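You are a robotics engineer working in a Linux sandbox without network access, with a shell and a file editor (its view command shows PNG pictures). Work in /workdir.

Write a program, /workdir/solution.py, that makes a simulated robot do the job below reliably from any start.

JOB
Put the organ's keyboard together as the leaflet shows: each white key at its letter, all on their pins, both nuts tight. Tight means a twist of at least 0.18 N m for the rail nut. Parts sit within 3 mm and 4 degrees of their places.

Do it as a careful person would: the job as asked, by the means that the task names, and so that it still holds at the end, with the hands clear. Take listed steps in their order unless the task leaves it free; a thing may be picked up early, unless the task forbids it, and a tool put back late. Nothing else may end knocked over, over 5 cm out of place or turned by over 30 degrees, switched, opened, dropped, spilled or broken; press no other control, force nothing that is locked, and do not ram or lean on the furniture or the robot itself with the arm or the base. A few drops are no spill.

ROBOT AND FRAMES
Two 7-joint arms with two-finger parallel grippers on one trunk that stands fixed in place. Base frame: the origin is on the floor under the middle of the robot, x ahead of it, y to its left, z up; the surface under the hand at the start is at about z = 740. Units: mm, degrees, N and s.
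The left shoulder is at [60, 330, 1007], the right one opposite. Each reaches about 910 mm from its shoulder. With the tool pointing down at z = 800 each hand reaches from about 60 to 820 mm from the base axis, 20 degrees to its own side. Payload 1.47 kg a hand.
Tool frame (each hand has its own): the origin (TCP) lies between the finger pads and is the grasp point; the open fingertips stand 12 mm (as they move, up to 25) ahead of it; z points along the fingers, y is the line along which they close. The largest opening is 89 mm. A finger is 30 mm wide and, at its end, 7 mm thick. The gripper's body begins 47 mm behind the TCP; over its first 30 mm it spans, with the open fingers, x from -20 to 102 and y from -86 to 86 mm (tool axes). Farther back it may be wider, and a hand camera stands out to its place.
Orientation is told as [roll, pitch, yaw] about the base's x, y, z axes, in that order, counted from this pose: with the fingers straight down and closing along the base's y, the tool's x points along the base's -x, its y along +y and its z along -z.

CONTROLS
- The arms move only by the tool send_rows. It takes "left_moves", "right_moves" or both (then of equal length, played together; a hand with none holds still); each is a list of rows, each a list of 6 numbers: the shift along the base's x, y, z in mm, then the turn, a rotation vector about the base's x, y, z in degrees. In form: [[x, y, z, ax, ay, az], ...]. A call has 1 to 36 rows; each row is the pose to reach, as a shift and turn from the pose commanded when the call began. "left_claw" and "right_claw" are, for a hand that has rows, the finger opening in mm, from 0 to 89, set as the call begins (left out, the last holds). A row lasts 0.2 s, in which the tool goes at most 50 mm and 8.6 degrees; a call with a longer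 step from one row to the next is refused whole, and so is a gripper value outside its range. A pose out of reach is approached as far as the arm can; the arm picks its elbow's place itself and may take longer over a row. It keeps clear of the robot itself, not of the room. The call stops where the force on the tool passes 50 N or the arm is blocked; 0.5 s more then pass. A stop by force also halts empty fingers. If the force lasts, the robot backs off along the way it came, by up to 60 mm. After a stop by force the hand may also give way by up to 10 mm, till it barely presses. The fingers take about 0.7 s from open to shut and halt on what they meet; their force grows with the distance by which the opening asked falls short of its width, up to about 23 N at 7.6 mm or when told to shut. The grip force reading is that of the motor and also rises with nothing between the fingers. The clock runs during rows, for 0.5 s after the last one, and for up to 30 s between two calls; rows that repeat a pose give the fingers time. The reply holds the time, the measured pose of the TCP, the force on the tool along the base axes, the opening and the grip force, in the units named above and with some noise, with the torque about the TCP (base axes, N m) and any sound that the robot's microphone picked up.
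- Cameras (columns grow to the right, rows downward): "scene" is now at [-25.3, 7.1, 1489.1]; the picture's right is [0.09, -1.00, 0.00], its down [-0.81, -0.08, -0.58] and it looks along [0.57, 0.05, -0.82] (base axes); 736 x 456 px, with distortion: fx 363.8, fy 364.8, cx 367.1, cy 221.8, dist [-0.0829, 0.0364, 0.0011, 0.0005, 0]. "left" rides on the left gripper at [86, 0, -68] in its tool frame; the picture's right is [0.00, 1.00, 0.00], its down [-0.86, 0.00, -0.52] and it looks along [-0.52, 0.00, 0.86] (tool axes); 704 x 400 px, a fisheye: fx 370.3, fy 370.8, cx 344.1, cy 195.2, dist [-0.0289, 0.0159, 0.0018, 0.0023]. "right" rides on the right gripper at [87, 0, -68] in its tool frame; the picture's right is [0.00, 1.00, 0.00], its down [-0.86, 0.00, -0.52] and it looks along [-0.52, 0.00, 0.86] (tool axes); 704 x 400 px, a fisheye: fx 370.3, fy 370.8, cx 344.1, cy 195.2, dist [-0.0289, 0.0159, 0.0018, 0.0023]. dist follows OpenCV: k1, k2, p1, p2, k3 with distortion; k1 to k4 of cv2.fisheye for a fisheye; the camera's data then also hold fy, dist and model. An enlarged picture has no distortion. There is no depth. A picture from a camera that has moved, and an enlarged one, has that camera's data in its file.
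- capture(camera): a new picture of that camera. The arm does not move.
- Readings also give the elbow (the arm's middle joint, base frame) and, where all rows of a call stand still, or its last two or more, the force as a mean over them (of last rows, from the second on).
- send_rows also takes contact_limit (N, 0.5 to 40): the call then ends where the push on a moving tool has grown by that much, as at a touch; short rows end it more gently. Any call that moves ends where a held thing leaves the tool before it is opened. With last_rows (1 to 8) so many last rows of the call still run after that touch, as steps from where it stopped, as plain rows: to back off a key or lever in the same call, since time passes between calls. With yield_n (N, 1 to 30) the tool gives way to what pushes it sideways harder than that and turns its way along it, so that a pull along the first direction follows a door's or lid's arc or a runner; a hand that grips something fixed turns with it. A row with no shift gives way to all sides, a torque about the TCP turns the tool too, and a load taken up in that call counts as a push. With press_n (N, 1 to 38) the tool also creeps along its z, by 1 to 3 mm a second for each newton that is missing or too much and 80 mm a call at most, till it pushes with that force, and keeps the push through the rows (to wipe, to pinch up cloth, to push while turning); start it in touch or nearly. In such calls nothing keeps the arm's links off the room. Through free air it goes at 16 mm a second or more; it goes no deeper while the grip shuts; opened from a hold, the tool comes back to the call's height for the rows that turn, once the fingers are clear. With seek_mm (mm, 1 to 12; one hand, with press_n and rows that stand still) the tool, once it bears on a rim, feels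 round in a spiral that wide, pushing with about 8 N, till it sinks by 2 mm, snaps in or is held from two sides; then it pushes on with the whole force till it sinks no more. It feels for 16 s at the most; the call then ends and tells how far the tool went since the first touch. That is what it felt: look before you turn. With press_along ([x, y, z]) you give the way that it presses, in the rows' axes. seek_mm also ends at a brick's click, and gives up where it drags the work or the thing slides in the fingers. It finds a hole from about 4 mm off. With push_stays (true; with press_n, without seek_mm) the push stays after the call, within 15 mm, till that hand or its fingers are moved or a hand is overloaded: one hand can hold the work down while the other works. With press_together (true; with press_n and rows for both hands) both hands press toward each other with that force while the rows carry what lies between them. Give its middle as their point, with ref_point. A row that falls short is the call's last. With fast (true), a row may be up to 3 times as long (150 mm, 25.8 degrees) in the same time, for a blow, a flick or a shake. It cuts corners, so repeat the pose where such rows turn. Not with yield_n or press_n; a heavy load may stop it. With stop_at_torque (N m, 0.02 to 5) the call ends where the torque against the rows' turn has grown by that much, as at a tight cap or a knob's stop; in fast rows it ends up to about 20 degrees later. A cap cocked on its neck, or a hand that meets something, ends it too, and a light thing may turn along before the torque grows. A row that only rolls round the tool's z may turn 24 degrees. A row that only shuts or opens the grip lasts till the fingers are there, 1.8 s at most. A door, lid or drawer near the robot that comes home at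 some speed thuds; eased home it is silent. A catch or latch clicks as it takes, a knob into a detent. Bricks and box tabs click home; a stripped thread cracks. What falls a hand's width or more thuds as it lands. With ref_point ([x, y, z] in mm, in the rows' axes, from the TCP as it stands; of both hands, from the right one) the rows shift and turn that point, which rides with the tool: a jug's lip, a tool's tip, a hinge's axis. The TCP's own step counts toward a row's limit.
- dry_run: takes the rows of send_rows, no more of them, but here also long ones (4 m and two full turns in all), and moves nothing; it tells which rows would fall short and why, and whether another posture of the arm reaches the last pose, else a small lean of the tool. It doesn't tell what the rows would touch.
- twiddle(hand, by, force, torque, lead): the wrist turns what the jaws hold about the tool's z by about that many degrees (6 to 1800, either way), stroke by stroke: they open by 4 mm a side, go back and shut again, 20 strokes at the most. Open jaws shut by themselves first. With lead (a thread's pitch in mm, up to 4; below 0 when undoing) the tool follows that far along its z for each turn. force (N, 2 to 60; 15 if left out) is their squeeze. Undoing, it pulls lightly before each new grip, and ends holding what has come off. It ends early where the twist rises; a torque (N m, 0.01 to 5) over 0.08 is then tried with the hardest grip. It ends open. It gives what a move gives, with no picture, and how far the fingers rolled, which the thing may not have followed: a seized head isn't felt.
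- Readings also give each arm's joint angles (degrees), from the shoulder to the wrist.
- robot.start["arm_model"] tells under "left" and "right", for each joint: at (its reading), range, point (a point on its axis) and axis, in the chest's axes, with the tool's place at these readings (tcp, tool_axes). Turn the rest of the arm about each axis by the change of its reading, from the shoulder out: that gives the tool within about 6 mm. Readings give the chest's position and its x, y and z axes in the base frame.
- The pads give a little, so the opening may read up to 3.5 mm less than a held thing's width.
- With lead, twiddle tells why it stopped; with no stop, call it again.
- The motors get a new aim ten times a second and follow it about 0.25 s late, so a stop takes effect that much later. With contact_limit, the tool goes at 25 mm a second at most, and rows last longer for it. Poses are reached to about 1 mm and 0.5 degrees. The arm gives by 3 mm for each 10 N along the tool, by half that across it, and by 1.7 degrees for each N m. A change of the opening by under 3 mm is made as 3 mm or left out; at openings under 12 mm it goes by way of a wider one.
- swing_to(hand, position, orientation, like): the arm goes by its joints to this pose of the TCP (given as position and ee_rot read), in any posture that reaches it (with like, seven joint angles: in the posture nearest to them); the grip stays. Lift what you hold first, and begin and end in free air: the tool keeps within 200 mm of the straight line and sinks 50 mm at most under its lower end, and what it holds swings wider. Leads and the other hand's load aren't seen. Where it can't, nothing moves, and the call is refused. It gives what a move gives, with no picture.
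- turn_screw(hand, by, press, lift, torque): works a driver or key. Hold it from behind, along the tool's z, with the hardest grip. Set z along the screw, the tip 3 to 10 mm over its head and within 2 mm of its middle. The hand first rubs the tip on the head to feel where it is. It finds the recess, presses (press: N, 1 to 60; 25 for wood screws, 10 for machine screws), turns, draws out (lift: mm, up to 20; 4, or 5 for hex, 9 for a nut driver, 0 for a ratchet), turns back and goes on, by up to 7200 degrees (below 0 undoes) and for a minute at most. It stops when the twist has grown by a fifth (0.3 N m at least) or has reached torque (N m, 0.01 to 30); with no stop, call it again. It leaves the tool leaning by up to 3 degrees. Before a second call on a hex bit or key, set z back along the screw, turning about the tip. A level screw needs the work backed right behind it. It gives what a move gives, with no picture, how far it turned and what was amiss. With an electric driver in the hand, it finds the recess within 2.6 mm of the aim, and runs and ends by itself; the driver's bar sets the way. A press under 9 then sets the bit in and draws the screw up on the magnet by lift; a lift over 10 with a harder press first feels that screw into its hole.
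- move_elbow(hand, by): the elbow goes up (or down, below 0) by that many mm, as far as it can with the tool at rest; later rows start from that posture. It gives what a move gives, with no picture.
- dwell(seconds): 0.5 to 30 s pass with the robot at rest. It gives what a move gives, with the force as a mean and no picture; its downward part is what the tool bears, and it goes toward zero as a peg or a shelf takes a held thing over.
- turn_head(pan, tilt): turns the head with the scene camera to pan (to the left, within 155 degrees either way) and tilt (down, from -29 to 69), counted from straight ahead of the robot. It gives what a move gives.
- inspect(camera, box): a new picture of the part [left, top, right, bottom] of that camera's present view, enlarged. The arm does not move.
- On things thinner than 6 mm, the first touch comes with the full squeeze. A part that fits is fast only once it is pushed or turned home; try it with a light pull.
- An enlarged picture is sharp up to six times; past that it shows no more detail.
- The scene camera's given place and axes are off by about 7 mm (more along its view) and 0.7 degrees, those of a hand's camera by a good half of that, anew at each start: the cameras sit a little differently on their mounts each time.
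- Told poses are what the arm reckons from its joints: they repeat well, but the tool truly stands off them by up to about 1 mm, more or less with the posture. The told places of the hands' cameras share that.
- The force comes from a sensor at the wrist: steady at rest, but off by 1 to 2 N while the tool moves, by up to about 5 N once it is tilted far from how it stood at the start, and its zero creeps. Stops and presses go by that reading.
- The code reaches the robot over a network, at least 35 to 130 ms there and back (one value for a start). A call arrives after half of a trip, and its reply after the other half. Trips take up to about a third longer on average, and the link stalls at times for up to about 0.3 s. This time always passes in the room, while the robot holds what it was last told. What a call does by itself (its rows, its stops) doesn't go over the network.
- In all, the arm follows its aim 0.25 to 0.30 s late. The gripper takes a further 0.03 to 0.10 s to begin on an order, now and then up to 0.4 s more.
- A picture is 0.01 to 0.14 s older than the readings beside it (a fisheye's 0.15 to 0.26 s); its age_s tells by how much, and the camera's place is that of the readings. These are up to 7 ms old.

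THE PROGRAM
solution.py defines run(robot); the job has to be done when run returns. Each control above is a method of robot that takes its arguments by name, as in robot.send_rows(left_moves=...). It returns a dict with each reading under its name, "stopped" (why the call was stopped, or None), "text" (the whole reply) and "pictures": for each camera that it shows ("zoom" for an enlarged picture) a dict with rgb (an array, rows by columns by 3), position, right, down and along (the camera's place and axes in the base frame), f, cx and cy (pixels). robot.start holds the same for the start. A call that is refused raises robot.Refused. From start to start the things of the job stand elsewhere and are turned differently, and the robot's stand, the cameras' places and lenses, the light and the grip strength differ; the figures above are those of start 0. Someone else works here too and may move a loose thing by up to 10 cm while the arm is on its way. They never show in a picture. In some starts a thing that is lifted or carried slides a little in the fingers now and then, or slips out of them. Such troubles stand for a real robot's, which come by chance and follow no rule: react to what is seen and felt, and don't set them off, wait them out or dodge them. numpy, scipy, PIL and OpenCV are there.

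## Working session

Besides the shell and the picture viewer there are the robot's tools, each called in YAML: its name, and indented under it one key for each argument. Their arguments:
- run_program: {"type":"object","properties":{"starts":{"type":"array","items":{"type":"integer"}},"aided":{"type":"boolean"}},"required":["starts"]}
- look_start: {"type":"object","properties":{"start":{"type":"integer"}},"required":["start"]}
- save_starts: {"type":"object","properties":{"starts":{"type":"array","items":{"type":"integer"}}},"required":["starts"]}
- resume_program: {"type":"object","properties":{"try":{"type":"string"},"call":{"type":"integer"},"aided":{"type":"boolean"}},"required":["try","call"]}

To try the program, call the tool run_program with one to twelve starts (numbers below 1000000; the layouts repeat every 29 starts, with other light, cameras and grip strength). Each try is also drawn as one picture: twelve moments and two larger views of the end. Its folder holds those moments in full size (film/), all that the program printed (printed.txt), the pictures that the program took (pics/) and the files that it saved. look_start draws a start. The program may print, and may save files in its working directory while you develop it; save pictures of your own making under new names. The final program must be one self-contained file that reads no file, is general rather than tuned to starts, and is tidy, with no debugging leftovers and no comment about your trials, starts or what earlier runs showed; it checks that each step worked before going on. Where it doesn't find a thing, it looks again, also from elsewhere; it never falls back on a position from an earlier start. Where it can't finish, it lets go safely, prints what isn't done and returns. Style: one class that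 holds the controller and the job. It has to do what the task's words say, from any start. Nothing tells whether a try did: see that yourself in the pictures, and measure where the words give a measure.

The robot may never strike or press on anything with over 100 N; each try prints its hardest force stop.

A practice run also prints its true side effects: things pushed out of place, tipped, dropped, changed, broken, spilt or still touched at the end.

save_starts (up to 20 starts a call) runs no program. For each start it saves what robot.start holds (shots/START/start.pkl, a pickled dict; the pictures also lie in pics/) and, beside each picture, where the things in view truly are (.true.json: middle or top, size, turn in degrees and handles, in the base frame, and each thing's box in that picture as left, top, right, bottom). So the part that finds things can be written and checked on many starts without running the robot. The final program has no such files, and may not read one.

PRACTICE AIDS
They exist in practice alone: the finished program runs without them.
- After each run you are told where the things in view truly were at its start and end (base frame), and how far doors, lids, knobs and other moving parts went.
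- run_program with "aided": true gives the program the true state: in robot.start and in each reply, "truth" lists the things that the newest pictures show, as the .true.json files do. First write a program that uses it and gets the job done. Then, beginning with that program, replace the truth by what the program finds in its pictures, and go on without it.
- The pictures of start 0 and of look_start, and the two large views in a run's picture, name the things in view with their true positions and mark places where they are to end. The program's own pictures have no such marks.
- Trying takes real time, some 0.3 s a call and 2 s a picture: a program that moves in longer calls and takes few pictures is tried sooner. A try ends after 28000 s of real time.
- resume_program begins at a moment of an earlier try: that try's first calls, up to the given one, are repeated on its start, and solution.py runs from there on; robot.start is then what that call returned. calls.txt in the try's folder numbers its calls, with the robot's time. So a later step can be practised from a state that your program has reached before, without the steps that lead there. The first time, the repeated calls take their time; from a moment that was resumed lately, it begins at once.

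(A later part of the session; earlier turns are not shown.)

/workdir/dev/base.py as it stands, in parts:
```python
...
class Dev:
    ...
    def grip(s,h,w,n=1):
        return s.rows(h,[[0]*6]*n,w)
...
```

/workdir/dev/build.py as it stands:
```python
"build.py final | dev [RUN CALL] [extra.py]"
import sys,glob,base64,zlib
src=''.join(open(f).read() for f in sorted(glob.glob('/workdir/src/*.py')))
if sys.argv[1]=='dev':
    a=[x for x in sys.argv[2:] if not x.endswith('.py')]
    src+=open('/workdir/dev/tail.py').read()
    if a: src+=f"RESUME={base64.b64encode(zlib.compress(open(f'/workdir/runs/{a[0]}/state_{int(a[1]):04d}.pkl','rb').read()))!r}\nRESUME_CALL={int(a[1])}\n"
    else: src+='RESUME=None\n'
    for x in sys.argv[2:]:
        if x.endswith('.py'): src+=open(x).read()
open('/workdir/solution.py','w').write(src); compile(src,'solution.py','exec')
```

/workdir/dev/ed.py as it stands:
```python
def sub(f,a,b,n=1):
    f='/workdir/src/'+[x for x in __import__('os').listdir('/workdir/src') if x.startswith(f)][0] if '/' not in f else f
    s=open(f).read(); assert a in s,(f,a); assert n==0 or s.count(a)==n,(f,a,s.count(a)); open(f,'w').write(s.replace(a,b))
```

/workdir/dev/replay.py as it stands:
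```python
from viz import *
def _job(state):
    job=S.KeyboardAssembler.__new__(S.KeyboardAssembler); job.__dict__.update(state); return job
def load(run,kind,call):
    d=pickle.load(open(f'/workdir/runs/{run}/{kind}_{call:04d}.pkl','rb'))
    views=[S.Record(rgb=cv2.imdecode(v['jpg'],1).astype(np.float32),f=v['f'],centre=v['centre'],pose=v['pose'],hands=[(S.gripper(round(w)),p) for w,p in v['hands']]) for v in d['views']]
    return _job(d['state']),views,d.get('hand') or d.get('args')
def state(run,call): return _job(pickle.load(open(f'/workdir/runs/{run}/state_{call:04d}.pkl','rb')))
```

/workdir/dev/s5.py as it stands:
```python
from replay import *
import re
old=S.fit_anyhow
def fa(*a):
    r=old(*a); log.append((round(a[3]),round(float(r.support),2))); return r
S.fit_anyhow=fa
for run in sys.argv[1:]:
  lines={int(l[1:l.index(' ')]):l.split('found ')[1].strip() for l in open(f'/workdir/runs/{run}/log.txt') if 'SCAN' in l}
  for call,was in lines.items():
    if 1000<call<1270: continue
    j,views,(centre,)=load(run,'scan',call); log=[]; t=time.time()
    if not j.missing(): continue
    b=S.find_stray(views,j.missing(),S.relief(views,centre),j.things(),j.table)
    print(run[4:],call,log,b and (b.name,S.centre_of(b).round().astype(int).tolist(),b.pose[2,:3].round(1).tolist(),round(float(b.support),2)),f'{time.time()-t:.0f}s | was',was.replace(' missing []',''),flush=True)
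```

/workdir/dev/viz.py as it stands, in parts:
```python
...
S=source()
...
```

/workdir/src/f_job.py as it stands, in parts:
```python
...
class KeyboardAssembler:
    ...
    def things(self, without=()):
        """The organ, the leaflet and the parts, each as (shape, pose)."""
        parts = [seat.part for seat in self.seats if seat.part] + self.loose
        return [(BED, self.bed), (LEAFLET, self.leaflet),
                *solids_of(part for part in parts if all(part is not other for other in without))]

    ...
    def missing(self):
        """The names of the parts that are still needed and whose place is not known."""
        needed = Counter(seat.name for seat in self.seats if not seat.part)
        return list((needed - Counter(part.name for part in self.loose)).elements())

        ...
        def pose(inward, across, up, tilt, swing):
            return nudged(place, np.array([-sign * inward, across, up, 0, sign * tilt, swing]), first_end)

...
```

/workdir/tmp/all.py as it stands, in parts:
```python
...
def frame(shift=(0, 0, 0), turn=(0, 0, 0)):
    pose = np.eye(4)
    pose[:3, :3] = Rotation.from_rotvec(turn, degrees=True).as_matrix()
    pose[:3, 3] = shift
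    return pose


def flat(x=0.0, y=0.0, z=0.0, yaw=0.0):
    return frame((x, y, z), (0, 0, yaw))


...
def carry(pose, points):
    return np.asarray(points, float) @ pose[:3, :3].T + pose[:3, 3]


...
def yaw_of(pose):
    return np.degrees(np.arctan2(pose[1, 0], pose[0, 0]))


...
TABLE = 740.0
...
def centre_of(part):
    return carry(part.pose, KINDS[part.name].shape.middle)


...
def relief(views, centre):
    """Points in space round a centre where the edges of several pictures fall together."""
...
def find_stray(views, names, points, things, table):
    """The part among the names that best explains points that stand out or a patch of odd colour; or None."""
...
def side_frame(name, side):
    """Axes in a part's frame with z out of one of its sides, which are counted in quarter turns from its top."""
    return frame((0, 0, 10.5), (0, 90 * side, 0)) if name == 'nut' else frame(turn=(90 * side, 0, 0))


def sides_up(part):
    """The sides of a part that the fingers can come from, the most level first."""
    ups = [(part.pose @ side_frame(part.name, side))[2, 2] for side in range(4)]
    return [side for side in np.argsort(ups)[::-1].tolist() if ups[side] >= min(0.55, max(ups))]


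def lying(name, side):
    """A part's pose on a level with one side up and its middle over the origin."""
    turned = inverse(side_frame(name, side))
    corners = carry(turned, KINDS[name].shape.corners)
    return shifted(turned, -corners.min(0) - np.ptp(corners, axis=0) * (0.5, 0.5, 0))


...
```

```bash
cd /workdir; python3 dev/brief.py 035_start77 | sed -n '8,30p' | cut -c1-150; awk '/^\[588 /{f=1} f{print; n++} n>44{exit}' runs/035_start77/log.txt | grep -v "^   fit" | cut -c1-150;  python3 dev/brief.py 035_start73 035_start91 035_start90| cut -c1-150; grep -B6 "does not lie in the fingers" runs/035_start73/log.txt | cut -c1-170
```

```text
   [340] black right side 0 hold -72 pitch 8 open 21 twist 7 direct True dw -0.5 
black key 3: the black part slipped out of the fingers
[353] SCAN [ 550. -294.] found black[578, -294, 754]0.73
   [408] black left side 1 hold -60 pitch 0 open 38 twist -3 direct False dw 0.3 
[415] PUT [420.6  40.1 745.3]
[424] SCAN [421.  40.] found black[422, 41, 746]up[-0.  -1.   0.1]0.78
[427] drag: DRAG black[422, 41, 746]up[-0.  -1.   0.1]0.78
black key 5: no hand could get round the black part
[436] SCAN [422.  41.] found black[443, 3, 745]up[ 0.  -1.   0.1]0.79
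[439] drag: DRAG black[443, 3, 745]up[ 0.  -1.   0.1]0.79
black key 5: no hand could get round the black part
[448] SCAN [443.   3.] found black[453, -39, 745]up[ 0. -1.  0.]0.74
   [458] black right side 1 hold -60 pitch 0 open 38 twist 68 direct False dw 0.3 
[469] HANDED to left side 0 hold 2
[479] PUT black[461, 160, 754]0.00
   [522] strip left side 0 hold 0 pitch 0 open 19 twist 11 direct True dw 0.0 
hold-down rail: the fingers closed to 0.0 mm, not on the rail part
[559] SCAN [845. 307.] found rail[851, 304, 746]0.86
   [567] rail left side 0 hold 0 pitch 35 open 43 twist 64 direct False dw 0.8 
[576] PUT rail[460, 120, 746]0.00
   [681] nut right side 0 hold 0 pitch 0 open 34 twist 14 direct False dw 0.7 
[688] PUT nut[460, -120, 748]0.00
   [699] nut left side 0 hold 0 pitch 0 open 34 twist 32 direct True dw -0.1 
[588 t=1196 real=2189] measure_held: [ 0.2  0.3 -0.9 -0.   0.9  0.2]
[588 t=1196 real=2189] pick_up: rail left side 0 hold 25 pitch 8 open 27 twist 100 direct True dw 0.4 [32, 12, -11, 130, 15, 40, -110]
[591 t=1200 real=2199] measure_held: [ 2.8 -0.   3.9 -0.  -3.7  0.1]
[594 t=1202 real=2205] measure_held: [ 1.   0.1 -0.4 -0.   0.   0.1]
[594 t=1202 real=2205] bed_in: [-0.7 -0.4 -0.1 -0.  -0.1 -0.2]
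[599 t=1210 real=2214] settle: [ 0.6  0.2  0.1  0.9  0.2 -0.3]
[601 t=1212 real=2217] feel: left 26.2 F [0.0, -0.1, 0.4] stop False
[603 t=1215 real=2221] feel: left 26.5 F [0.1, -0.2, 2.0] stop False
[605 t=1215 real=2225] measure_held: [-0.1 -0.  -0.1 -0.  -0.1  0. ]
[609 t=1219 real=2234] measure_held: [ 1.   0.  -0.3  0.  -0.1 -0. ]
[609 t=1219 real=2234] bed_in: [-0.5 -0.2 -0.2  0.  -0.1 -0.2]
[614 t=1226 real=2244] settle: [-0.7 -0.  -0.1  0.2 -0.   0.8]
[616 t=1228 real=2246] feel: left 25.3 F [-0.1, 0.3, 0.3] stop False
[618 t=1231 real=2250] feel: left 24.8 F [-0.3, 0.0, 0.8] stop False
[620 t=1231 real=2254] measure_held: [-0.2 -0.   0.   0.  -0.2 -0. ]
[624 t=1235 real=2263] measure_held: [-0.1  0.  -0.   0.   0.   0. ]
[624 t=1235 real=2264] bed_in: [-0.7 -0.2 -0.1  0.  -0.2 -0.2]
[629 t=1242 real=2271] settle: [ 0.3  0.7 -0.5 -0.6  0.7 -0.5]
[631 t=1245 real=2274] feel: left 25.3 F [0.5, -0.2, 0.4] stop False
[633 t=1247 real=2277] feel: left 24.8 F [0.3, -0.2, 0.6] stop False
[635 t=1247 real=2281] measure_held: [-0.2 -0.1  0.1  0.  -0.3 -0. ]
[639 t=1252 real=2290] measure_held: [ 0.   0.1 -0.   0.   0.  -0. ]
[639 t=1252 real=2290] bed_in: [-0.8 -0.4 -0.2  0.  -0.2 -0.2]
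[644 t=1258 real=2298] settle: [ 0.5 -0.  -0.4 -0.5 -0.  -0.9]
[646 t=1261 real=2300] feel: left 25.9 F [0.2, -0.5, 0.5] stop False
[648 t=1263 real=2303] feel: left 25.8 F [0.0, -0.4, 0.4] stop False
[650 t=1263 real=2307] measure_held: [-5.1 -0.   0.7 -0.   0.6  0. ]
[654 t=1268 real=2316] measure_held: [ 0.  0. -0. -0.  0. -0.]
[654 t=1268 real=2316] bed_in: [-0.4 -0.1  0.4  0.  -0.2 -0.2]
[659 t=1275 real=2324] settle: [-0.2  0.2  0.   0.9  0.2 -0.2]
[660 t=1278 real=2328] feel: left 0.7 F [0.0, 0.0, 0.0] stop False
[662 t=1278 real=2332] measure_held: [ 0.1 -0.  -0.2 -0.   0.2 -0. ]
[664 t=1283 real=2335] let_go: [-1.1  0.5  2.  -0.8  0.5  2.6]
===== 035_start73
   [65] D left side 0 hold -80 pitch 0 open 22 twist 12 direct True dw -0.3 
key E: the E part does not lie in the fingers as it should
[94] PUT [420.2 119.8 747.7]
[102] SCAN [420. 120.] found E[344, 120, 749]0.95
   [466] nut right side 0 hold 0 pitch 16 open 34 twist 3 direct False dw -0.1 
[473] PUT nut[460, -120, 748]0.00
   [585] nut right side 0 hold 0 pitch 55 open 34 twist -65 direct False dw 0.3 
[593] PUT nut[460, -119, 748]0.00
END 699 real=1911
touch -0.6 0.9 resist 113 2 4 8 pecks []
===== 035_start91
   [363] black right side 0 hold -8 pitch 0 open 21 twist 119 direct False dw 0.3 
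[371] PUT black[460, -121, 754]0.00
   [433] rail left side 0 hold 0 pitch 25 open 43 twist 68 direct False dw 0.7 
[442] PUT rail[460, 120, 746]0.00
   [583] nut right side 0 hold 0 pitch 25 open 34 twist -7 direct False dw 0.7 
[590] PUT nut[460, -120, 748]0.00
   [600] nut right side 0 hold 0 pitch 0 open 34 twist 127 direct True dw -0.1 
right nut: the nut part slipped out of the fingers
[612] SCAN [ 505. -128.] found nut[456, -108, 752]up[ 0.7 -0.   0.8]0.87
END 715 real=1940
touch -1.0 0.6 resist 113 1 3 4 pecks []
===== 035_start90
   [352] black right side 0 hold -8 pitch 0 open 21 twist -60 direct False dw 0.1 
[359] PUT black[460, -120, 754]0.00
   [393] strip left side 0 hold 0 pitch 0 open 19 twist -38 direct True dw -0.0 
[414] drag: DRAG rail[800, 244, 745]0.83
hold-down rail: no hand could get round the rail part
[423] SCAN [800. 244.] found rail[762, 459, 746]0.72
   [462] nut right side 0 hold 0 pitch 0 open 34 twist 9 direct False dw 0.7 
[469] PUT nut[460, -120, 748]0.00
   [593] nut right side 0 hold 0 pitch 35 open 34 twist -16 direct False dw 0.7 
[600] PUT nut[460, -120, 748]0.00
END 707 real=1922
touch -1.0 0.8 resist 111 25 4 6 pecks [('[480] nut left', 2)]
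[78 t=162 real=271] feel: left 5.7 F [-1.2, 0.5, 2.3] stop True
[79 t=164 real=273] height_at: -0.4
[81 t=169 real=278] feel: left 5.8 F [-0.1, -0.1, 0.2] stop True
[82 t=171 real=280] height_at: -0.3
--- key E (call 82)
   fit 0084 E:0.91 F:0.37 G:0.29 A:0.33 B:0.53 wide C:0.59
key E: the E part does not lie in the fingers as it should
```

```bash
cd /workdir/dev; cat > r6.py <<'E'
from replay import *
for call in (424,436,448,283):
    j,views,(centre,)=load('035_start77','scan',call)
    p=S.find_stray(views,j.missing(),S.relief(views,centre),j.things(),j.table); j.loose.append(p); j.failed=[]
    plan=j.plan([p]); print(call,S.centre_of(p),p.pose[2,:3],plan and (plan.hand,plan.grip.side,plan.grip.hold,plan.grip.pitch,round(plan.cost)),flush=True)
E
echo before; python3 r6.py; python3 - <<'E'
from ed import sub
sub('d_s','''    x, y, z = carry(pose, middle)
    if pose[2, 2] > 0.97 and (name == 'nut' or abs(pose[2, 0]) < 0.03) and z < TABLE + middle[2] + 3:
        return flat(x, y, TABLE, yaw_of(pose)) @ frame(-middle * (1, 1, 0))
    return pose
''','''    side = sides_up(Record(name=name, pose=pose))[0]
    (x, y, z), facing = carry(pose, middle), pose @ side_frame(name, side)
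    level = flat(x, y, TABLE, yaw_of(facing)) @ lying(name, side)
    if facing[2, 2] > 0.97 and (name == 'nut' or abs(pose[2, 0]) < 0.03) and z < carry(level, middle)[2] + 3:
        return level
    return pose
''')
E
echo after; python3 r6.py; sed -n 1,12p mock.py
```

```text
before
424 [421.56  40.59 745.51] [-0.01 -0.99  0.1 ] None
436 [443.11   2.98 745.36] [ 0.   -1.    0.09] None
448 [453.08 -39.43 744.51] [ 0.01 -1.    0.02] ('right', 1, -60, 0, 31)
283 [646.75 220.01 744.72] [ 0.   -1.    0.01] ('left', 1, -72, 0, 113)
after
424 [421.56  40.59 745.87] [ 0. -1.  0.] ('right', 1, -60, 0, 30)
436 [443.11   2.98 745.87] [ 0. -1.  0.] ('right', 1, -60, 0, 30)
448 [453.08 -39.43 745.87] [ 0. -1.  0.] ('right', 1, -60, 0, 30)
283 [646.75 220.01 745.87] [ 0. -1.  0.] ('left', 1, -72, 0, 112)
"kinematic mock: mock.py MODE RUN..."
from viz import *
import random,traceback,re
from scipy.spatial.transform import Rotation as R
class Bot:
    class Refused(Exception): pass
    def __init__(s):
        s.T={h:S.resting(h) for h in S.SHOULDERS}; s.w={h:89 for h in S.SHOULDERS}; s.start=dict(s.read(),pictures={}); s.n=0; s.grab=None; s.strokes=0
    def read(s,stopped=None):
        r={'stopped':stopped,'t':0}
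        for h,T in s.T.items(): r.update({f'{h}_position':T[:3,3].tolist(),f'{h}_ee_rot':R.from_matrix((T@S.DOWN)[:3,:3]).as_euler('xyz',degrees=True).tolist(),f'{h}_gripper_width':s.w[h],f'{h}_joint angles':[0]*7})
        return r
```

```bash
cd /workdir/dev; export OMP_NUM_THREADS=1 OPENBLAS_NUM_THREADS=1; (timeout 500 python3 mock.py tumble 035_start77 > ../tmp/m1.txt 2>&1 & timeout 500 python3 s5.py 035_start77 035_start91 033_start67 > ../tmp/m2.txt 2>&1; wait); tail -n 8 ../tmp/m1.txt | cut -c1-200; cut -c1-190 ../tmp/m2.txt; python3 build.py final; cd ..; python3 -m pyflakes solution.py 2>&1 | head; awk 'length>120' solution.py | wc -l; grep -n "open(\|pickle\|DEV\|truth" solution.py; wc -l solution.py
```

```text
== 035_start77 []
C:rp8h-140 D:ls2,rs1h-25,scan,ls1,rh-25,l E:ls3h-55,rh-140,l F:rp8 G:ls3,scan,rs3,lh-25,rh-92 A:rs1,lh-25,l B:l wide C:r black:rs1,lh2,l black:rs1,lh2,l black:ls1,scan,rs1,lh2,l black:rs3,scan,ls3,rh2
start77 97 [(172, 0.93)] ('E', [477, 235, 749], [0.0, 0.0, 1.0], 0.93) 24s | was E[477, 235, 749]0.93
start77 283 [(118, 0.83)] ('black', [647, 220, 746], [0.0, -1.0, 0.0], 0.83) 20s | was black[647, 220, 745]up[ 0. -1.  0.]0.83
start77 353 [(117, 0.73)] ('black', [578, -294, 754], [0.0, 0.0, 1.0], 0.73) 19s | was black[578, -294, 754]0.73
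start77 424 [(118, 0.78)] ('black', [422, 41, 746], [0.0, -1.0, 0.0], 0.78) 19s | was black[422, 41, 746]up[-0.  -1.   0.1]0.78
start77 436 [(120, 0.79)] ('black', [443, 3, 746], [0.0, -1.0, 0.0], 0.79) 19s | was black[443, 3, 745]up[ 0.  -1.   0.1]0.79
start77 448 [(120, 0.74)] ('black', [453, -39, 746], [0.0, -1.0, 0.0], 0.74) 20s | was black[453, -39, 745]up[ 0. -1.  0.]0.74
start77 559 [(254, 0.86)] ('rail', [851, 304, 746], [0.0, 0.0, 1.0], 0.86) 10s | was rail[851, 304, 746]0.86
start77 813 [(25, 0.85)] ('nut', [746, -374, 748], [0.0, 0.0, 1.0], 0.85) 16s | was nut[746, -374, 748]0.85
start91 612 [(25, 0.87)] ('nut', [456, -108, 752], [0.7, -0.0, 0.8], 0.87) 16s | was nut[456, -108, 752]up[ 0.7 -0.   0.8]0.87
start67 176 [(171, 0.92)] ('G', [445, 562, 749], [0.0, 0.0, 1.0], 0.92) 27s | was G[445, 562, 749]0.92
start67 407 [(124, 0.71), (75, 0.31), (52, 0.17)] ('black', [860, -107, 746], [0.0, -1.0, 0.0], 0.71) 52s | was black[860, -107, 745]up[-0. -1. -0.]0.71
start67 433 [(120, 0.73)] ('black', [460, -119, 746], [0.0, -1.0, 0.0], 0.73) 21s | was black[460, -119, 744]up[-0. -1. -0.]0.73
start67 467 [(120, 0.76)] ('black', [472, -85, 754], [0.0, 0.0, 1.0], 0.76) 17s | was black[472, -85, 754]0.76
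python3.13: No module named pyflakes
0
1943 solution.py
```

run_program:
  starts: [20,21,22,23,24,25,26,27,28,104]

```text
start 20: the program ran to its end; ended at 1782 s after 730 calls; force stops 0; side effects: none; picture: runs/036_start20/film.png
truly, at the start (base frame, mm): white organ key middle [626.0, -180.0, 749.0], turned -92.0 degrees; black organ key middle [647.0, 506.0, 754.0], turned -103.0 degrees; white organ key middle [556.0, 445.0, 749.0], turned -92.0 degrees; black organ key middle [582.0, 346.0, 754.0], turned 97.0 degrees; white organ key middle [600.0, 286.0, 749.0], turned -96.0 degrees; white organ key middle [590.0, -441.0, 749.0], turned 112.0 degrees; black organ key middle [565.0, -131.0, 754.0], turned -90.0 degrees; white organ key middle [488.0, 561.0, 749.0], turned -29.0 degrees; black organ key middle [527.0, -228.0, 754.0], turned -94.0 degrees; white organ key middle [584.0, -303.0, 749.0], turned 89.0 degrees; black organ key middle [762.0, -110.0, 754.0], turned -177.0 degrees; white organ key middle [626.0, 388.0, 749.0], turned -87.0 degrees; wide organ key middle [568.0, -85.0, 749.0], turned -91.0 degrees; front strip middle [459.0, 84.0, 751.0], turned -99.0 degrees; hold-down rail middle [816.0, 396.0, 746.0], turned 90.0 degrees; rail nut middle [753.0, -280.0, 748.0], turned 47.0 degrees
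truly, at the end (base frame, mm): white organ key middle [665.0, 182.0, 771.0], turned -90.0 degrees; black organ key middle [691.0, 173.0, 776.0], turned -90.0 degrees; white organ key middle [665.0, 159.0, 771.0], turned -90.0 degrees; black organ key middle [690.0, 77.0, 776.0], turned -90.0 degrees; white organ key middle [666.0, 135.0, 771.0], turned -90.0 degrees; white organ key middle [666.0, 112.0, 771.0], turned -90.0 degrees; black organ key middle [691.0, 145.0, 776.0], turned -90.0 degrees; white organ key middle [665.0, 88.0, 771.0], turned -90.0 degrees; black organ key middle [691.0, 103.0, 776.0], turned -90.0 degrees; white organ key middle [665.0, 65.0, 771.0], turned -90.0 degrees; black organ key middle [690.0, 49.0, 776.0], turned -90.0 degrees; white organ key middle [665.0, 41.0, 771.0], turned -90.0 degrees; wide organ key middle [666.0, 18.0, 771.0], turned -90.0 degrees; front strip middle [571.0, 100.0, 763.0], turned -90.0 degrees; hold-down rail middle [725.0, 100.0, 788.0], turned -90.0 degrees; rail nut middle [724.0, 212.0, 802.0], turned -68.0 degrees
key D: the D part slipped out of the fingers
hold-down rail: the fingers closed to 0.0 mm, not on the rail part
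right nut: the nut part slipped out of the fingers
right nut: no fingertip can get there
right nut: no fingertip can get there
right nut: no fingertip can get there
right nut: no fingertip can get there
right nut: no fingertip can get there
right nut: no fingertip can get there
right nut: no fingertip can get there
right nut: no fingertip can get there
right nut: no fingertip can get there
right nut: no fingertip can get there
right nut: no fingertip can get there
right nut: no fingertip can get there
right nut: no fingertip can get there
right nut: no fingertip can get there
right nut: no fingertip can get there
Giving up: the right nut could not be fitted. Not done: right nut.

start 21: the program ran to its end; ended at 1417 s after 685 calls; force stops 0; side effects: none; picture: runs/036_start21/film.png
truly, at the start (base frame, mm): white organ key middle [604.0, -133.0, 749.0], turned -82.0 degrees; black organ key middle [381.0, 473.0, 754.0], turned 90.0 degrees; white organ key middle [697.0, 515.0, 749.0], turned -101.0 degrees; black organ key middle [649.0, 375.0, 754.0], turned -88.0 degrees; white organ key middle [412.0, 314.0, 749.0], turned -116.0 degrees; white organ key middle [647.0, -325.0, 749.0], turned -113.0 degrees; black organ key middle [620.0, -86.0, 754.0], turned -88.0 degrees; white organ key middle [633.0, 652.0, 749.0], turned 50.0 degrees; black organ key middle [653.0, -189.0, 754.0], turned -93.0 degrees; white organ key middle [566.0, -237.0, 749.0], turned -92.0 degrees; black organ key middle [773.0, -95.0, 754.0], turned 8.0 degrees; white organ key middle [619.0, 429.0, 749.0], turned -91.0 degrees; wide organ key middle [616.0, -22.0, 749.0], turned -105.0 degrees; front strip middle [427.0, 77.0, 751.0], turned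 72.0 degrees; hold-down rail middle [810.0, 512.0, 746.0], turned -90.0 degrees; rail nut middle [720.0, -141.0, 748.0], turned -93.0 degrees
truly, at the end (base frame, mm): white organ key middle [665.0, 232.0, 771.0], turned -90.0 degrees; black organ key middle [691.0, 153.0, 776.0], turned -90.0 degrees; white organ key middle [665.0, 208.0, 771.0], turned -90.0 degrees; black organ key middle [691.0, 223.0, 776.0], turned -90.0 degrees; white organ key middle [666.0, 185.0, 771.0], turned -90.0 degrees; white organ key middle [665.0, 161.0, 771.0], turned -90.0 degrees; black organ key middle [691.0, 194.0, 776.0], turned -90.0 degrees; white organ key middle [665.0, 138.0, 771.0], turned -90.0 degrees; black organ key middle [690.0, 126.0, 776.0], turned -90.0 degrees; white organ key middle [666.0, 114.0, 771.0], turned -90.0 degrees; black organ key middle [691.0, 99.0, 776.0], turned -90.0 degrees; white organ key middle [666.0, 91.0, 771.0], turned -90.0 degrees; wide organ key middle [666.0, 67.0, 771.0], turned -90.0 degrees; front strip middle [571.0, 150.0, 763.0], turned 90.0 degrees; hold-down rail middle [724.0, 150.0, 788.0], turned 90.0 degrees; rail nut middle [724.0, 262.0, 802.0], turned -129.0 degrees
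black key 4: the black part has slid too far in the fingers
black key 4: the black part slipped out of the fingers
hold-down rail: no hand could get round the rail part

start 22: the program ran to its end; ended at 1287 s after 712 calls; force stops 0; side effects: none; picture: runs/036_start22/film.png
truly, at the start (base frame, mm): white organ key middle [645.0, -182.0, 749.0], turned -91.0 degrees; black organ key middle [604.0, 503.0, 754.0], turned -64.0 degrees; white organ key middle [552.0, 440.0, 749.0], turned -90.0 degrees; black organ key middle [670.0, 339.0, 754.0], turned -89.0 degrees; white organ key middle [704.0, 299.0, 749.0], turned -87.0 degrees; white organ key middle [472.0, -301.0, 749.0], turned 59.0 degrees; black organ key middle [613.0, -130.0, 754.0], turned -104.0 degrees; white organ key middle [621.0, 642.0, 749.0], turned 56.0 degrees; black organ key middle [645.0, -219.0, 754.0], turned 88.0 degrees; white organ key middle [651.0, -320.0, 749.0], turned -83.0 degrees; black organ key middle [780.0, -135.0, 754.0], turned -26.0 degrees; white organ key middle [661.0, 377.0, 749.0], turned -93.0 degrees; wide organ key middle [585.0, -60.0, 749.0], turned -100.0 degrees; front strip middle [460.0, 135.0, 751.0], turned 170.0 degrees; hold-down rail middle [848.0, 523.0, 746.0], turned -71.0 degrees; rail nut middle [775.0, -281.0, 748.0], turned -77.0 degrees
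truly, at the end (base frame, mm): white organ key middle [716.0, 182.0, 771.0], turned -90.0 degrees; black organ key middle [741.0, 145.0, 776.0], turned -90.0 degrees; white organ key middle [716.0, 158.0, 771.0], turned -90.0 degrees; black organ key middle [741.0, 172.0, 776.0], turned -90.0 degrees; white organ key middle [716.0, 135.0, 771.0], turned -90.0 degrees; white organ key middle [716.0, 112.0, 771.0], turned -90.0 degrees; black organ key middle [740.0, 103.0, 776.0], turned -90.0 degrees; white organ key middle [716.0, 88.0, 771.0], turned -90.0 degrees; black organ key middle [740.0, 49.0, 776.0], turned -90.0 degrees; white organ key middle [715.0, 64.0, 771.0], turned -90.0 degrees; black organ key middle [740.0, 76.0, 776.0], turned -90.0 degrees; white organ key middle [716.0, 41.0, 771.0], turned -90.0 degrees; wide organ key middle [716.0, 17.0, 771.0], turned -90.0 degrees; front strip middle [621.0, 99.0, 763.0], turned 90.0 degrees; hold-down rail middle [459.0, 120.0, 746.0], turned -150.0 degrees; rail nut middle [775.0, -281.0, 748.0], turned -77.0 degrees
key A: the fingers closed to 0.0 mm, not on the A part
key B: the B part slipped out of the fingers
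hold-down rail: no hand could get round the rail part
Giving up: the hold-down rail could not be fitted. Not done: hold-down rail, left nut, right nut.

start 23: the program ran to its end; ended at 1513 s after 744 calls; force stops 0; side effects: none; picture: runs/036_start23/film.png
truly, at the start (base frame, mm): white organ key middle [619.0, -225.0, 749.0], turned -89.0 degrees; black organ key middle [473.0, 375.0, 754.0], turned -178.0 degrees; white organ key middle [596.0, 388.0, 749.0], turned -88.0 degrees; black organ key middle [626.0, 275.0, 754.0], turned -95.0 degrees; white organ key middle [621.0, 224.0, 749.0], turned -87.0 degrees; white organ key middle [596.0, -417.0, 749.0], turned 105.0 degrees; black organ key middle [620.0, -186.0, 754.0], turned -88.0 degrees; white organ key middle [694.0, 510.0, 749.0], turned -3.0 degrees; black organ key middle [603.0, -275.0, 754.0], turned -92.0 degrees; white organ key middle [588.0, -326.0, 749.0], turned -97.0 degrees; black organ key middle [910.0, -193.0, 754.0], turned -117.0 degrees; white organ key middle [612.0, 335.0, 749.0], turned -99.0 degrees; wide organ key middle [624.0, -149.0, 749.0], turned -90.0 degrees; front strip middle [446.0, 19.0, 751.0], turned 105.0 degrees; hold-down rail middle [780.0, 415.0, 746.0], turned -103.0 degrees; rail nut middle [789.0, -262.0, 748.0], turned 147.0 degrees
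truly, at the end (base frame, mm): white organ key middle [665.0, 132.0, 771.0], turned -90.0 degrees; black organ key middle [691.0, 122.0, 776.0], turned -90.0 degrees; white organ key middle [665.0, 109.0, 771.0], turned -90.0 degrees; black organ key middle [691.0, 94.0, 776.0], turned -90.0 degrees; white organ key middle [666.0, 85.0, 771.0], turned -90.0 degrees; white organ key middle [666.0, 61.0, 771.0], turned -90.0 degrees; black organ key middle [691.0, 26.0, 776.0], turned -90.0 degrees; white organ key middle [665.0, 38.0, 771.0], turned -90.0 degrees; black organ key middle [691.0, 53.0, 776.0], turned -90.0 degrees; white organ key middle [665.0, 15.0, 771.0], turned -90.0 degrees; black organ key middle [691.0, 0.0, 776.0], turned -90.0 degrees; white organ key middle [665.0, -9.0, 771.0], turned -90.0 degrees; wide organ key middle [666.0, -33.0, 771.0], turned -90.0 degrees; front strip middle [571.0, 50.0, 763.0], turned 90.0 degrees; hold-down rail middle [724.0, 49.0, 788.0], turned -90.0 degrees; rail nut middle [724.0, -62.0, 802.0], turned 129.0 degrees
black key 5: the black part does not lie in the fingers as it should
hold-down rail: the rail part does not lie in the fingers as it should
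left nut: the nut part slipped out of the fingers

start 24: the program ran to its end; ended at 1434 s after 703 calls; force stops 0; side effects: none; picture: runs/036_start24/film.png
truly, at the start (base frame, mm): white organ key middle [600.0, -290.0, 749.0], turned -87.0 degrees; black organ key middle [393.0, 334.0, 754.0], turned -120.0 degrees; white organ key middle [689.0, 372.0, 749.0], turned -101.0 degrees; black organ key middle [621.0, 230.0, 754.0], turned -88.0 degrees; white organ key middle [599.0, 189.0, 749.0], turned -94.0 degrees; white organ key middle [564.0, -501.0, 749.0], turned 136.0 degrees; black organ key middle [569.0, -247.0, 754.0], turned -87.0 degrees; white organ key middle [552.0, 525.0, 749.0], turned 143.0 degrees; black organ key middle [596.0, -329.0, 754.0], turned -89.0 degrees; white organ key middle [536.0, -366.0, 749.0], turned -90.0 degrees; black organ key middle [769.0, -245.0, 754.0], turned -158.0 degrees; white organ key middle [562.0, 282.0, 749.0], turned -95.0 degrees; wide organ key middle [638.0, -197.0, 749.0], turned -88.0 degrees; front strip middle [394.0, 53.0, 751.0], turned 140.0 degrees; hold-down rail middle [838.0, 354.0, 746.0], turned 74.0 degrees; rail nut middle [787.0, -372.0, 748.0], turned 132.0 degrees
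truly, at the end (base frame, mm): white organ key middle [665.0, 82.0, 771.0], turned -90.0 degrees; black organ key middle [691.0, 73.0, 776.0], turned -90.0 degrees; white organ key middle [665.0, 59.0, 771.0], turned -90.0 degrees; black organ key middle [691.0, 45.0, 776.0], turned -90.0 degrees; white organ key middle [666.0, 35.0, 771.0], turned -90.0 degrees; white organ key middle [665.0, 12.0, 771.0], turned -90.0 degrees; black organ key middle [691.0, -24.0, 776.0], turned -90.0 degrees; white organ key middle [665.0, -12.0, 771.0], turned -90.0 degrees; black organ key middle [691.0, 3.0, 776.0], turned -90.0 degrees; white organ key middle [666.0, -35.0, 771.0], turned -90.0 degrees; black organ key middle [690.0, -50.0, 776.0], turned -90.0 degrees; white organ key middle [666.0, -59.0, 771.0], turned -90.0 degrees; wide organ key middle [665.0, -82.0, 771.0], turned -90.0 degrees; front strip middle [571.0, 0.0, 763.0], turned 90.0 degrees; hold-down rail middle [724.0, 0.0, 788.0], turned -90.0 degrees; rail nut middle [724.0, 112.0, 802.0], turned 144.0 degrees
hold-down rail: no hand could get round the rail part
right nut: the fingers closed to 0.0 mm, not on the nut part

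start 25: the program ran to its end; ended at 1636 s after 764 calls; force stops 0; side effects: none; picture: runs/036_start25/film.png
truly, at the start (base frame, mm): white organ key middle [408.0, -189.0, 749.0], turned 92.0 degrees; black organ key middle [499.0, 384.0, 754.0], turned -82.0 degrees; white organ key middle [623.0, 342.0, 749.0], turned -90.0 degrees; black organ key middle [558.0, 215.0, 754.0], turned 114.0 degrees; white organ key middle [418.0, 94.0, 749.0], turned 95.0 degrees; white organ key middle [453.0, -447.0, 749.0], turned -65.0 degrees; black organ key middle [620.0, -267.0, 754.0], turned -111.0 degrees; white organ key middle [492.0, 442.0, 749.0], turned 84.0 degrees; black organ key middle [684.0, -369.0, 754.0], turned -100.0 degrees; white organ key middle [479.0, -340.0, 749.0], turned -88.0 degrees; black organ key middle [759.0, -156.0, 754.0], turned -81.0 degrees; white organ key middle [628.0, 289.0, 749.0], turned -88.0 degrees; wide organ key middle [595.0, -190.0, 749.0], turned -90.0 degrees; front strip middle [441.0, -33.0, 751.0], turned 48.0 degrees; hold-down rail middle [804.0, 329.0, 746.0], turned -95.0 degrees; rail nut middle [851.0, -311.0, 748.0], turned -127.0 degrees
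truly, at the end (base frame, mm): white organ key middle [666.0, 82.0, 771.0], turned -90.0 degrees; black organ key middle [690.0, 72.0, 776.0], turned -90.0 degrees; white organ key middle [666.0, 58.0, 771.0], turned -90.0 degrees; black organ key middle [691.0, 44.0, 776.0], turned -90.0 degrees; white organ key middle [665.0, 35.0, 771.0], turned -90.0 degrees; white organ key middle [666.0, 12.0, 771.0], turned -90.0 degrees; black organ key middle [691.0, 3.0, 776.0], turned -90.0 degrees; white organ key middle [665.0, -12.0, 771.0], turned -90.0 degrees; black organ key middle [690.0, -24.0, 776.0], turned -90.0 degrees; white organ key middle [666.0, -35.0, 771.0], turned -90.0 degrees; black organ key middle [690.0, -51.0, 776.0], turned -90.0 degrees; white organ key middle [665.0, -59.0, 771.0], turned -90.0 degrees; wide organ key middle [666.0, -82.0, 771.0], turned -90.0 degrees; front strip middle [571.0, 0.0, 763.0], turned 90.0 degrees; hold-down rail middle [725.0, -1.0, 788.0], turned 90.0 degrees; rail nut middle [724.0, 112.0, 802.0], turned -96.0 degrees
key C: the C part slipped out of the fingers
hold-down rail: no hand could get round the rail part
left nut: the nut part slipped out of the fingers

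start 26: the program ran to its end; ended at 1835 s after 873 calls; force stops 0; side effects: none; picture: runs/036_start26/film.png
truly, at the start (base frame, mm): white organ key middle [619.0, -324.0, 749.0], turned -92.0 degrees; black organ key middle [592.0, 346.0, 754.0], turned -92.0 degrees; white organ key middle [592.0, 288.0, 749.0], turned -84.0 degrees; black organ key middle [627.0, 149.0, 754.0], turned 97.0 degrees; white organ key middle [373.0, 121.0, 749.0], turned 94.0 degrees; white organ key middle [605.0, -554.0, 749.0], turned 0.0 degrees; black organ key middle [620.0, -286.0, 754.0], turned -88.0 degrees; white organ key middle [533.0, 470.0, 749.0], turned -150.0 degrees; black organ key middle [621.0, -401.0, 754.0], turned -85.0 degrees; white organ key middle [455.0, -406.0, 749.0], turned -17.0 degrees; black organ key middle [793.0, -216.0, 754.0], turned 167.0 degrees; white organ key middle [569.0, 234.0, 749.0], turned 93.0 degrees; wide organ key middle [608.0, -231.0, 749.0], turned 76.0 degrees; front strip middle [403.0, -56.0, 751.0], turned 45.0 degrees; hold-down rail middle [849.0, 335.0, 746.0], turned -91.0 degrees; rail nut middle [796.0, -328.0, 748.0], turned -101.0 degrees
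truly, at the end (base frame, mm): white organ key middle [666.0, 32.0, 771.0], turned -90.0 degrees; black organ key middle [690.0, -74.0, 776.0], turned -90.0 degrees; white organ key middle [666.0, 8.0, 771.0], turned -90.0 degrees; black organ key middle [690.0, -47.0, 776.0], turned -90.0 degrees; white organ key middle [665.0, -15.0, 771.0], turned -90.0 degrees; white organ key middle [665.0, -39.0, 771.0], turned -90.0 degrees; black organ key middle [691.0, -6.0, 776.0], turned -90.0 degrees; white organ key middle [666.0, -62.0, 771.0], turned -90.0 degrees; black organ key middle [691.0, 22.0, 776.0], turned -90.0 degrees; white organ key middle [666.0, -86.0, 771.0], turned -90.0 degrees; black organ key middle [690.0, -100.0, 776.0], turned -90.0 degrees; white organ key middle [665.0, -109.0, 771.0], turned -90.0 degrees; wide organ key middle [666.0, -132.0, 771.0], turned -90.0 degrees; front strip middle [571.0, -50.0, 763.0], turned 90.0 degrees; hold-down rail middle [724.0, -51.0, 788.0], turned -90.0 degrees; rail nut middle [724.0, -162.0, 802.0], turned -112.0 degrees
key E: the fingers closed to 0.0 mm, not on the E part
black key 1: the black part slipped out of the fingers
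black key 4: the black part slipped out of the fingers
black key 4: the black part slipped out of the fingers
black key 5: the black part slipped out of the fingers
hold-down rail: no hand could get round the rail part
hold-down rail: the rail part slipped out of the fingers

start 27: the program ran to its end; ended at 1349 s after 644 calls; force stops 0; side effects: none; picture: runs/036_start27/film.png
truly, at the start (base frame, mm): white organ key middle [489.0, -278.0, 749.0], turned -96.0 degrees; black organ key middle [623.0, 388.0, 754.0], turned -89.0 degrees; white organ key middle [565.0, 335.0, 749.0], turned -89.0 degrees; black organ key middle [589.0, 242.0, 754.0], turned -91.0 degrees; white organ key middle [521.0, 186.0, 749.0], turned 93.0 degrees; white organ key middle [526.0, -429.0, 749.0], turned -98.0 degrees; black organ key middle [580.0, -217.0, 754.0], turned -99.0 degrees; white organ key middle [631.0, 495.0, 749.0], turned -34.0 degrees; black organ key middle [722.0, -362.0, 754.0], turned -102.0 degrees; white organ key middle [537.0, -369.0, 749.0], turned -92.0 degrees; black organ key middle [695.0, -255.0, 754.0], turned -161.0 degrees; white organ key middle [508.0, 281.0, 749.0], turned -87.0 degrees; wide organ key middle [590.0, -165.0, 749.0], turned 88.0 degrees; front strip middle [421.0, 58.0, 751.0], turned 171.0 degrees; hold-down rail middle [747.0, 307.0, 746.0], turned -94.0 degrees; rail nut middle [842.0, -207.0, 748.0], turned -60.0 degrees
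truly, at the end (base frame, mm): white organ key middle [665.0, 82.0, 771.0], turned -90.0 degrees; black organ key middle [691.0, 72.0, 776.0], turned -90.0 degrees; white organ key middle [666.0, 58.0, 771.0], turned -90.0 degrees; black organ key middle [690.0, 44.0, 776.0], turned -90.0 degrees; white organ key middle [665.0, 35.0, 771.0], turned -90.0 degrees; white organ key middle [666.0, 12.0, 771.0], turned -90.0 degrees; black organ key middle [691.0, -50.0, 776.0], turned -90.0 degrees; white organ key middle [666.0, -12.0, 771.0], turned -90.0 degrees; black organ key middle [691.0, -24.0, 776.0], turned -90.0 degrees; white organ key middle [666.0, -35.0, 771.0], turned -90.0 degrees; black organ key middle [691.0, 3.0, 776.0], turned -90.0 degrees; white organ key middle [666.0, -59.0, 771.0], turned -90.0 degrees; wide organ key middle [665.0, -82.0, 771.0], turned -90.0 degrees; front strip middle [571.0, 0.0, 763.0], turned 90.0 degrees; hold-down rail middle [724.0, -1.0, 788.0], turned 90.0 degrees; rail nut middle [724.0, 112.0, 802.0], turned -37.0 degrees
black key 3: the black part slipped out of the fingers

start 28: the program ran to its end; ended at 1508 s after 725 calls; force stops 0; side effects: none; picture: runs/036_start28/film.png
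truly, at the start (base frame, mm): white organ key middle [599.0, -237.0, 749.0], turned -89.0 degrees; black organ key middle [560.0, 459.0, 754.0], turned -93.0 degrees; white organ key middle [596.0, 386.0, 749.0], turned -89.0 degrees; black organ key middle [511.0, 240.0, 754.0], turned -108.0 degrees; white organ key middle [425.0, 135.0, 749.0], turned 92.0 degrees; white organ key middle [632.0, -442.0, 749.0], turned -29.0 degrees; black organ key middle [606.0, -183.0, 754.0], turned -88.0 degrees; white organ key middle [485.0, 576.0, 749.0], turned -44.0 degrees; black organ key middle [502.0, -303.0, 754.0], turned 114.0 degrees; white organ key middle [696.0, -283.0, 749.0], turned -91.0 degrees; black organ key middle [752.0, -198.0, 754.0], turned 144.0 degrees; white organ key middle [546.0, 345.0, 749.0], turned -89.0 degrees; wide organ key middle [596.0, -124.0, 749.0], turned -85.0 degrees; front strip middle [420.0, 36.0, 751.0], turned 18.0 degrees; hold-down rail middle [739.0, 344.0, 746.0], turned -84.0 degrees; rail nut middle [903.0, -266.0, 748.0], turned 174.0 degrees
truly, at the end (base frame, mm): white organ key middle [665.0, 132.0, 771.0], turned -90.0 degrees; black organ key middle [690.0, 123.0, 776.0], turned -90.0 degrees; white organ key middle [665.0, 108.0, 771.0], turned -90.0 degrees; black organ key middle [690.0, 95.0, 776.0], turned -90.0 degrees; white organ key middle [666.0, 85.0, 771.0], turned -90.0 degrees; white organ key middle [666.0, 62.0, 771.0], turned -90.0 degrees; black organ key middle [691.0, 53.0, 776.0], turned -90.0 degrees; white organ key middle [666.0, 38.0, 771.0], turned -90.0 degrees; black organ key middle [690.0, 26.0, 776.0], turned -90.0 degrees; white organ key middle [665.0, 14.0, 771.0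], turned -90.0 degrees; black organ key middle [691.0, 0.0, 776.0], turned -90.0 degrees; white organ key middle [666.0, -9.0, 771.0], turned -90.0 degrees; wide organ key middle [665.0, -32.0, 771.0], turned -90.0 degrees; front strip middle [571.0, 50.0, 763.0], turned 90.0 degrees; hold-down rail middle [725.0, 50.0, 788.0], turned 90.0 degrees; rail nut middle [724.0, -62.0, 802.0], turned -112.0 degrees

start 104: the program ran to its end; ended at 1578 s after 764 calls; force stops 0; side effects: none; picture: runs/036_start104/film.png
truly, at the start (base frame, mm): white organ key middle [552.0, -275.0, 749.0], turned -92.0 degrees; black organ key middle [371.0, 270.0, 754.0], turned 36.0 degrees; white organ key middle [622.0, 362.0, 749.0], turned -88.0 degrees; black organ key middle [627.0, 186.0, 754.0], turned -73.0 degrees; white organ key middle [406.0, 113.0, 749.0], turned 30.0 degrees; white organ key middle [747.0, -497.0, 749.0], turned 14.0 degrees; black organ key middle [547.0, -218.0, 754.0], turned -78.0 degrees; white organ key middle [631.0, 534.0, 749.0], turned -65.0 degrees; black organ key middle [735.0, -316.0, 754.0], turned 94.0 degrees; white organ key middle [595.0, -374.0, 749.0], turned -92.0 degrees; black organ key middle [736.0, -236.0, 754.0], turned -34.0 degrees; white organ key middle [601.0, 276.0, 749.0], turned -92.0 degrees; wide organ key middle [591.0, -157.0, 749.0], turned -98.0 degrees; front strip middle [421.0, -110.0, 751.0], turned 114.0 degrees; hold-down rail middle [902.0, 326.0, 746.0], turned -44.0 degrees; rail nut middle [907.0, -298.0, 748.0], turned 146.0 degrees
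truly, at the end (base frame, mm): white organ key middle [666.0, 82.0, 771.0], turned -90.0 degrees; black organ key middle [690.0, 45.0, 776.0], turned -90.0 degrees; white organ key middle [666.0, 58.0, 771.0], turned -90.0 degrees; black organ key middle [691.0, 73.0, 776.0], turned -90.0 degrees; white organ key middle [665.0, 35.0, 771.0], turned -90.0 degrees; white organ key middle [666.0, 11.0, 771.0], turned -90.0 degrees; black organ key middle [691.0, -24.0, 776.0], turned -90.0 degrees; white organ key middle [666.0, -12.0, 771.0], turned -90.0 degrees; black organ key middle [690.0, -51.0, 776.0], turned -90.0 degrees; white organ key middle [666.0, -36.0, 771.0], turned -90.0 degrees; black organ key middle [690.0, 3.0, 776.0], turned -90.0 degrees; white organ key middle [666.0, -59.0, 771.0], turned -90.0 degrees; wide organ key middle [666.0, -82.0, 771.0], turned -90.0 degrees; front strip middle [571.0, -1.0, 763.0], turned 90.0 degrees; hold-down rail middle [724.0, 0.0, 788.0], turned -90.0 degrees; rail nut middle [724.0, -112.0, 802.0], turned 99.0 degrees
key G: the fingers closed to 0.0 mm, not on the G part
key B: the B part slipped out of the fingers
key B: the B part slipped out of the fingers
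black key 1: the black part slipped out of the fingers
```

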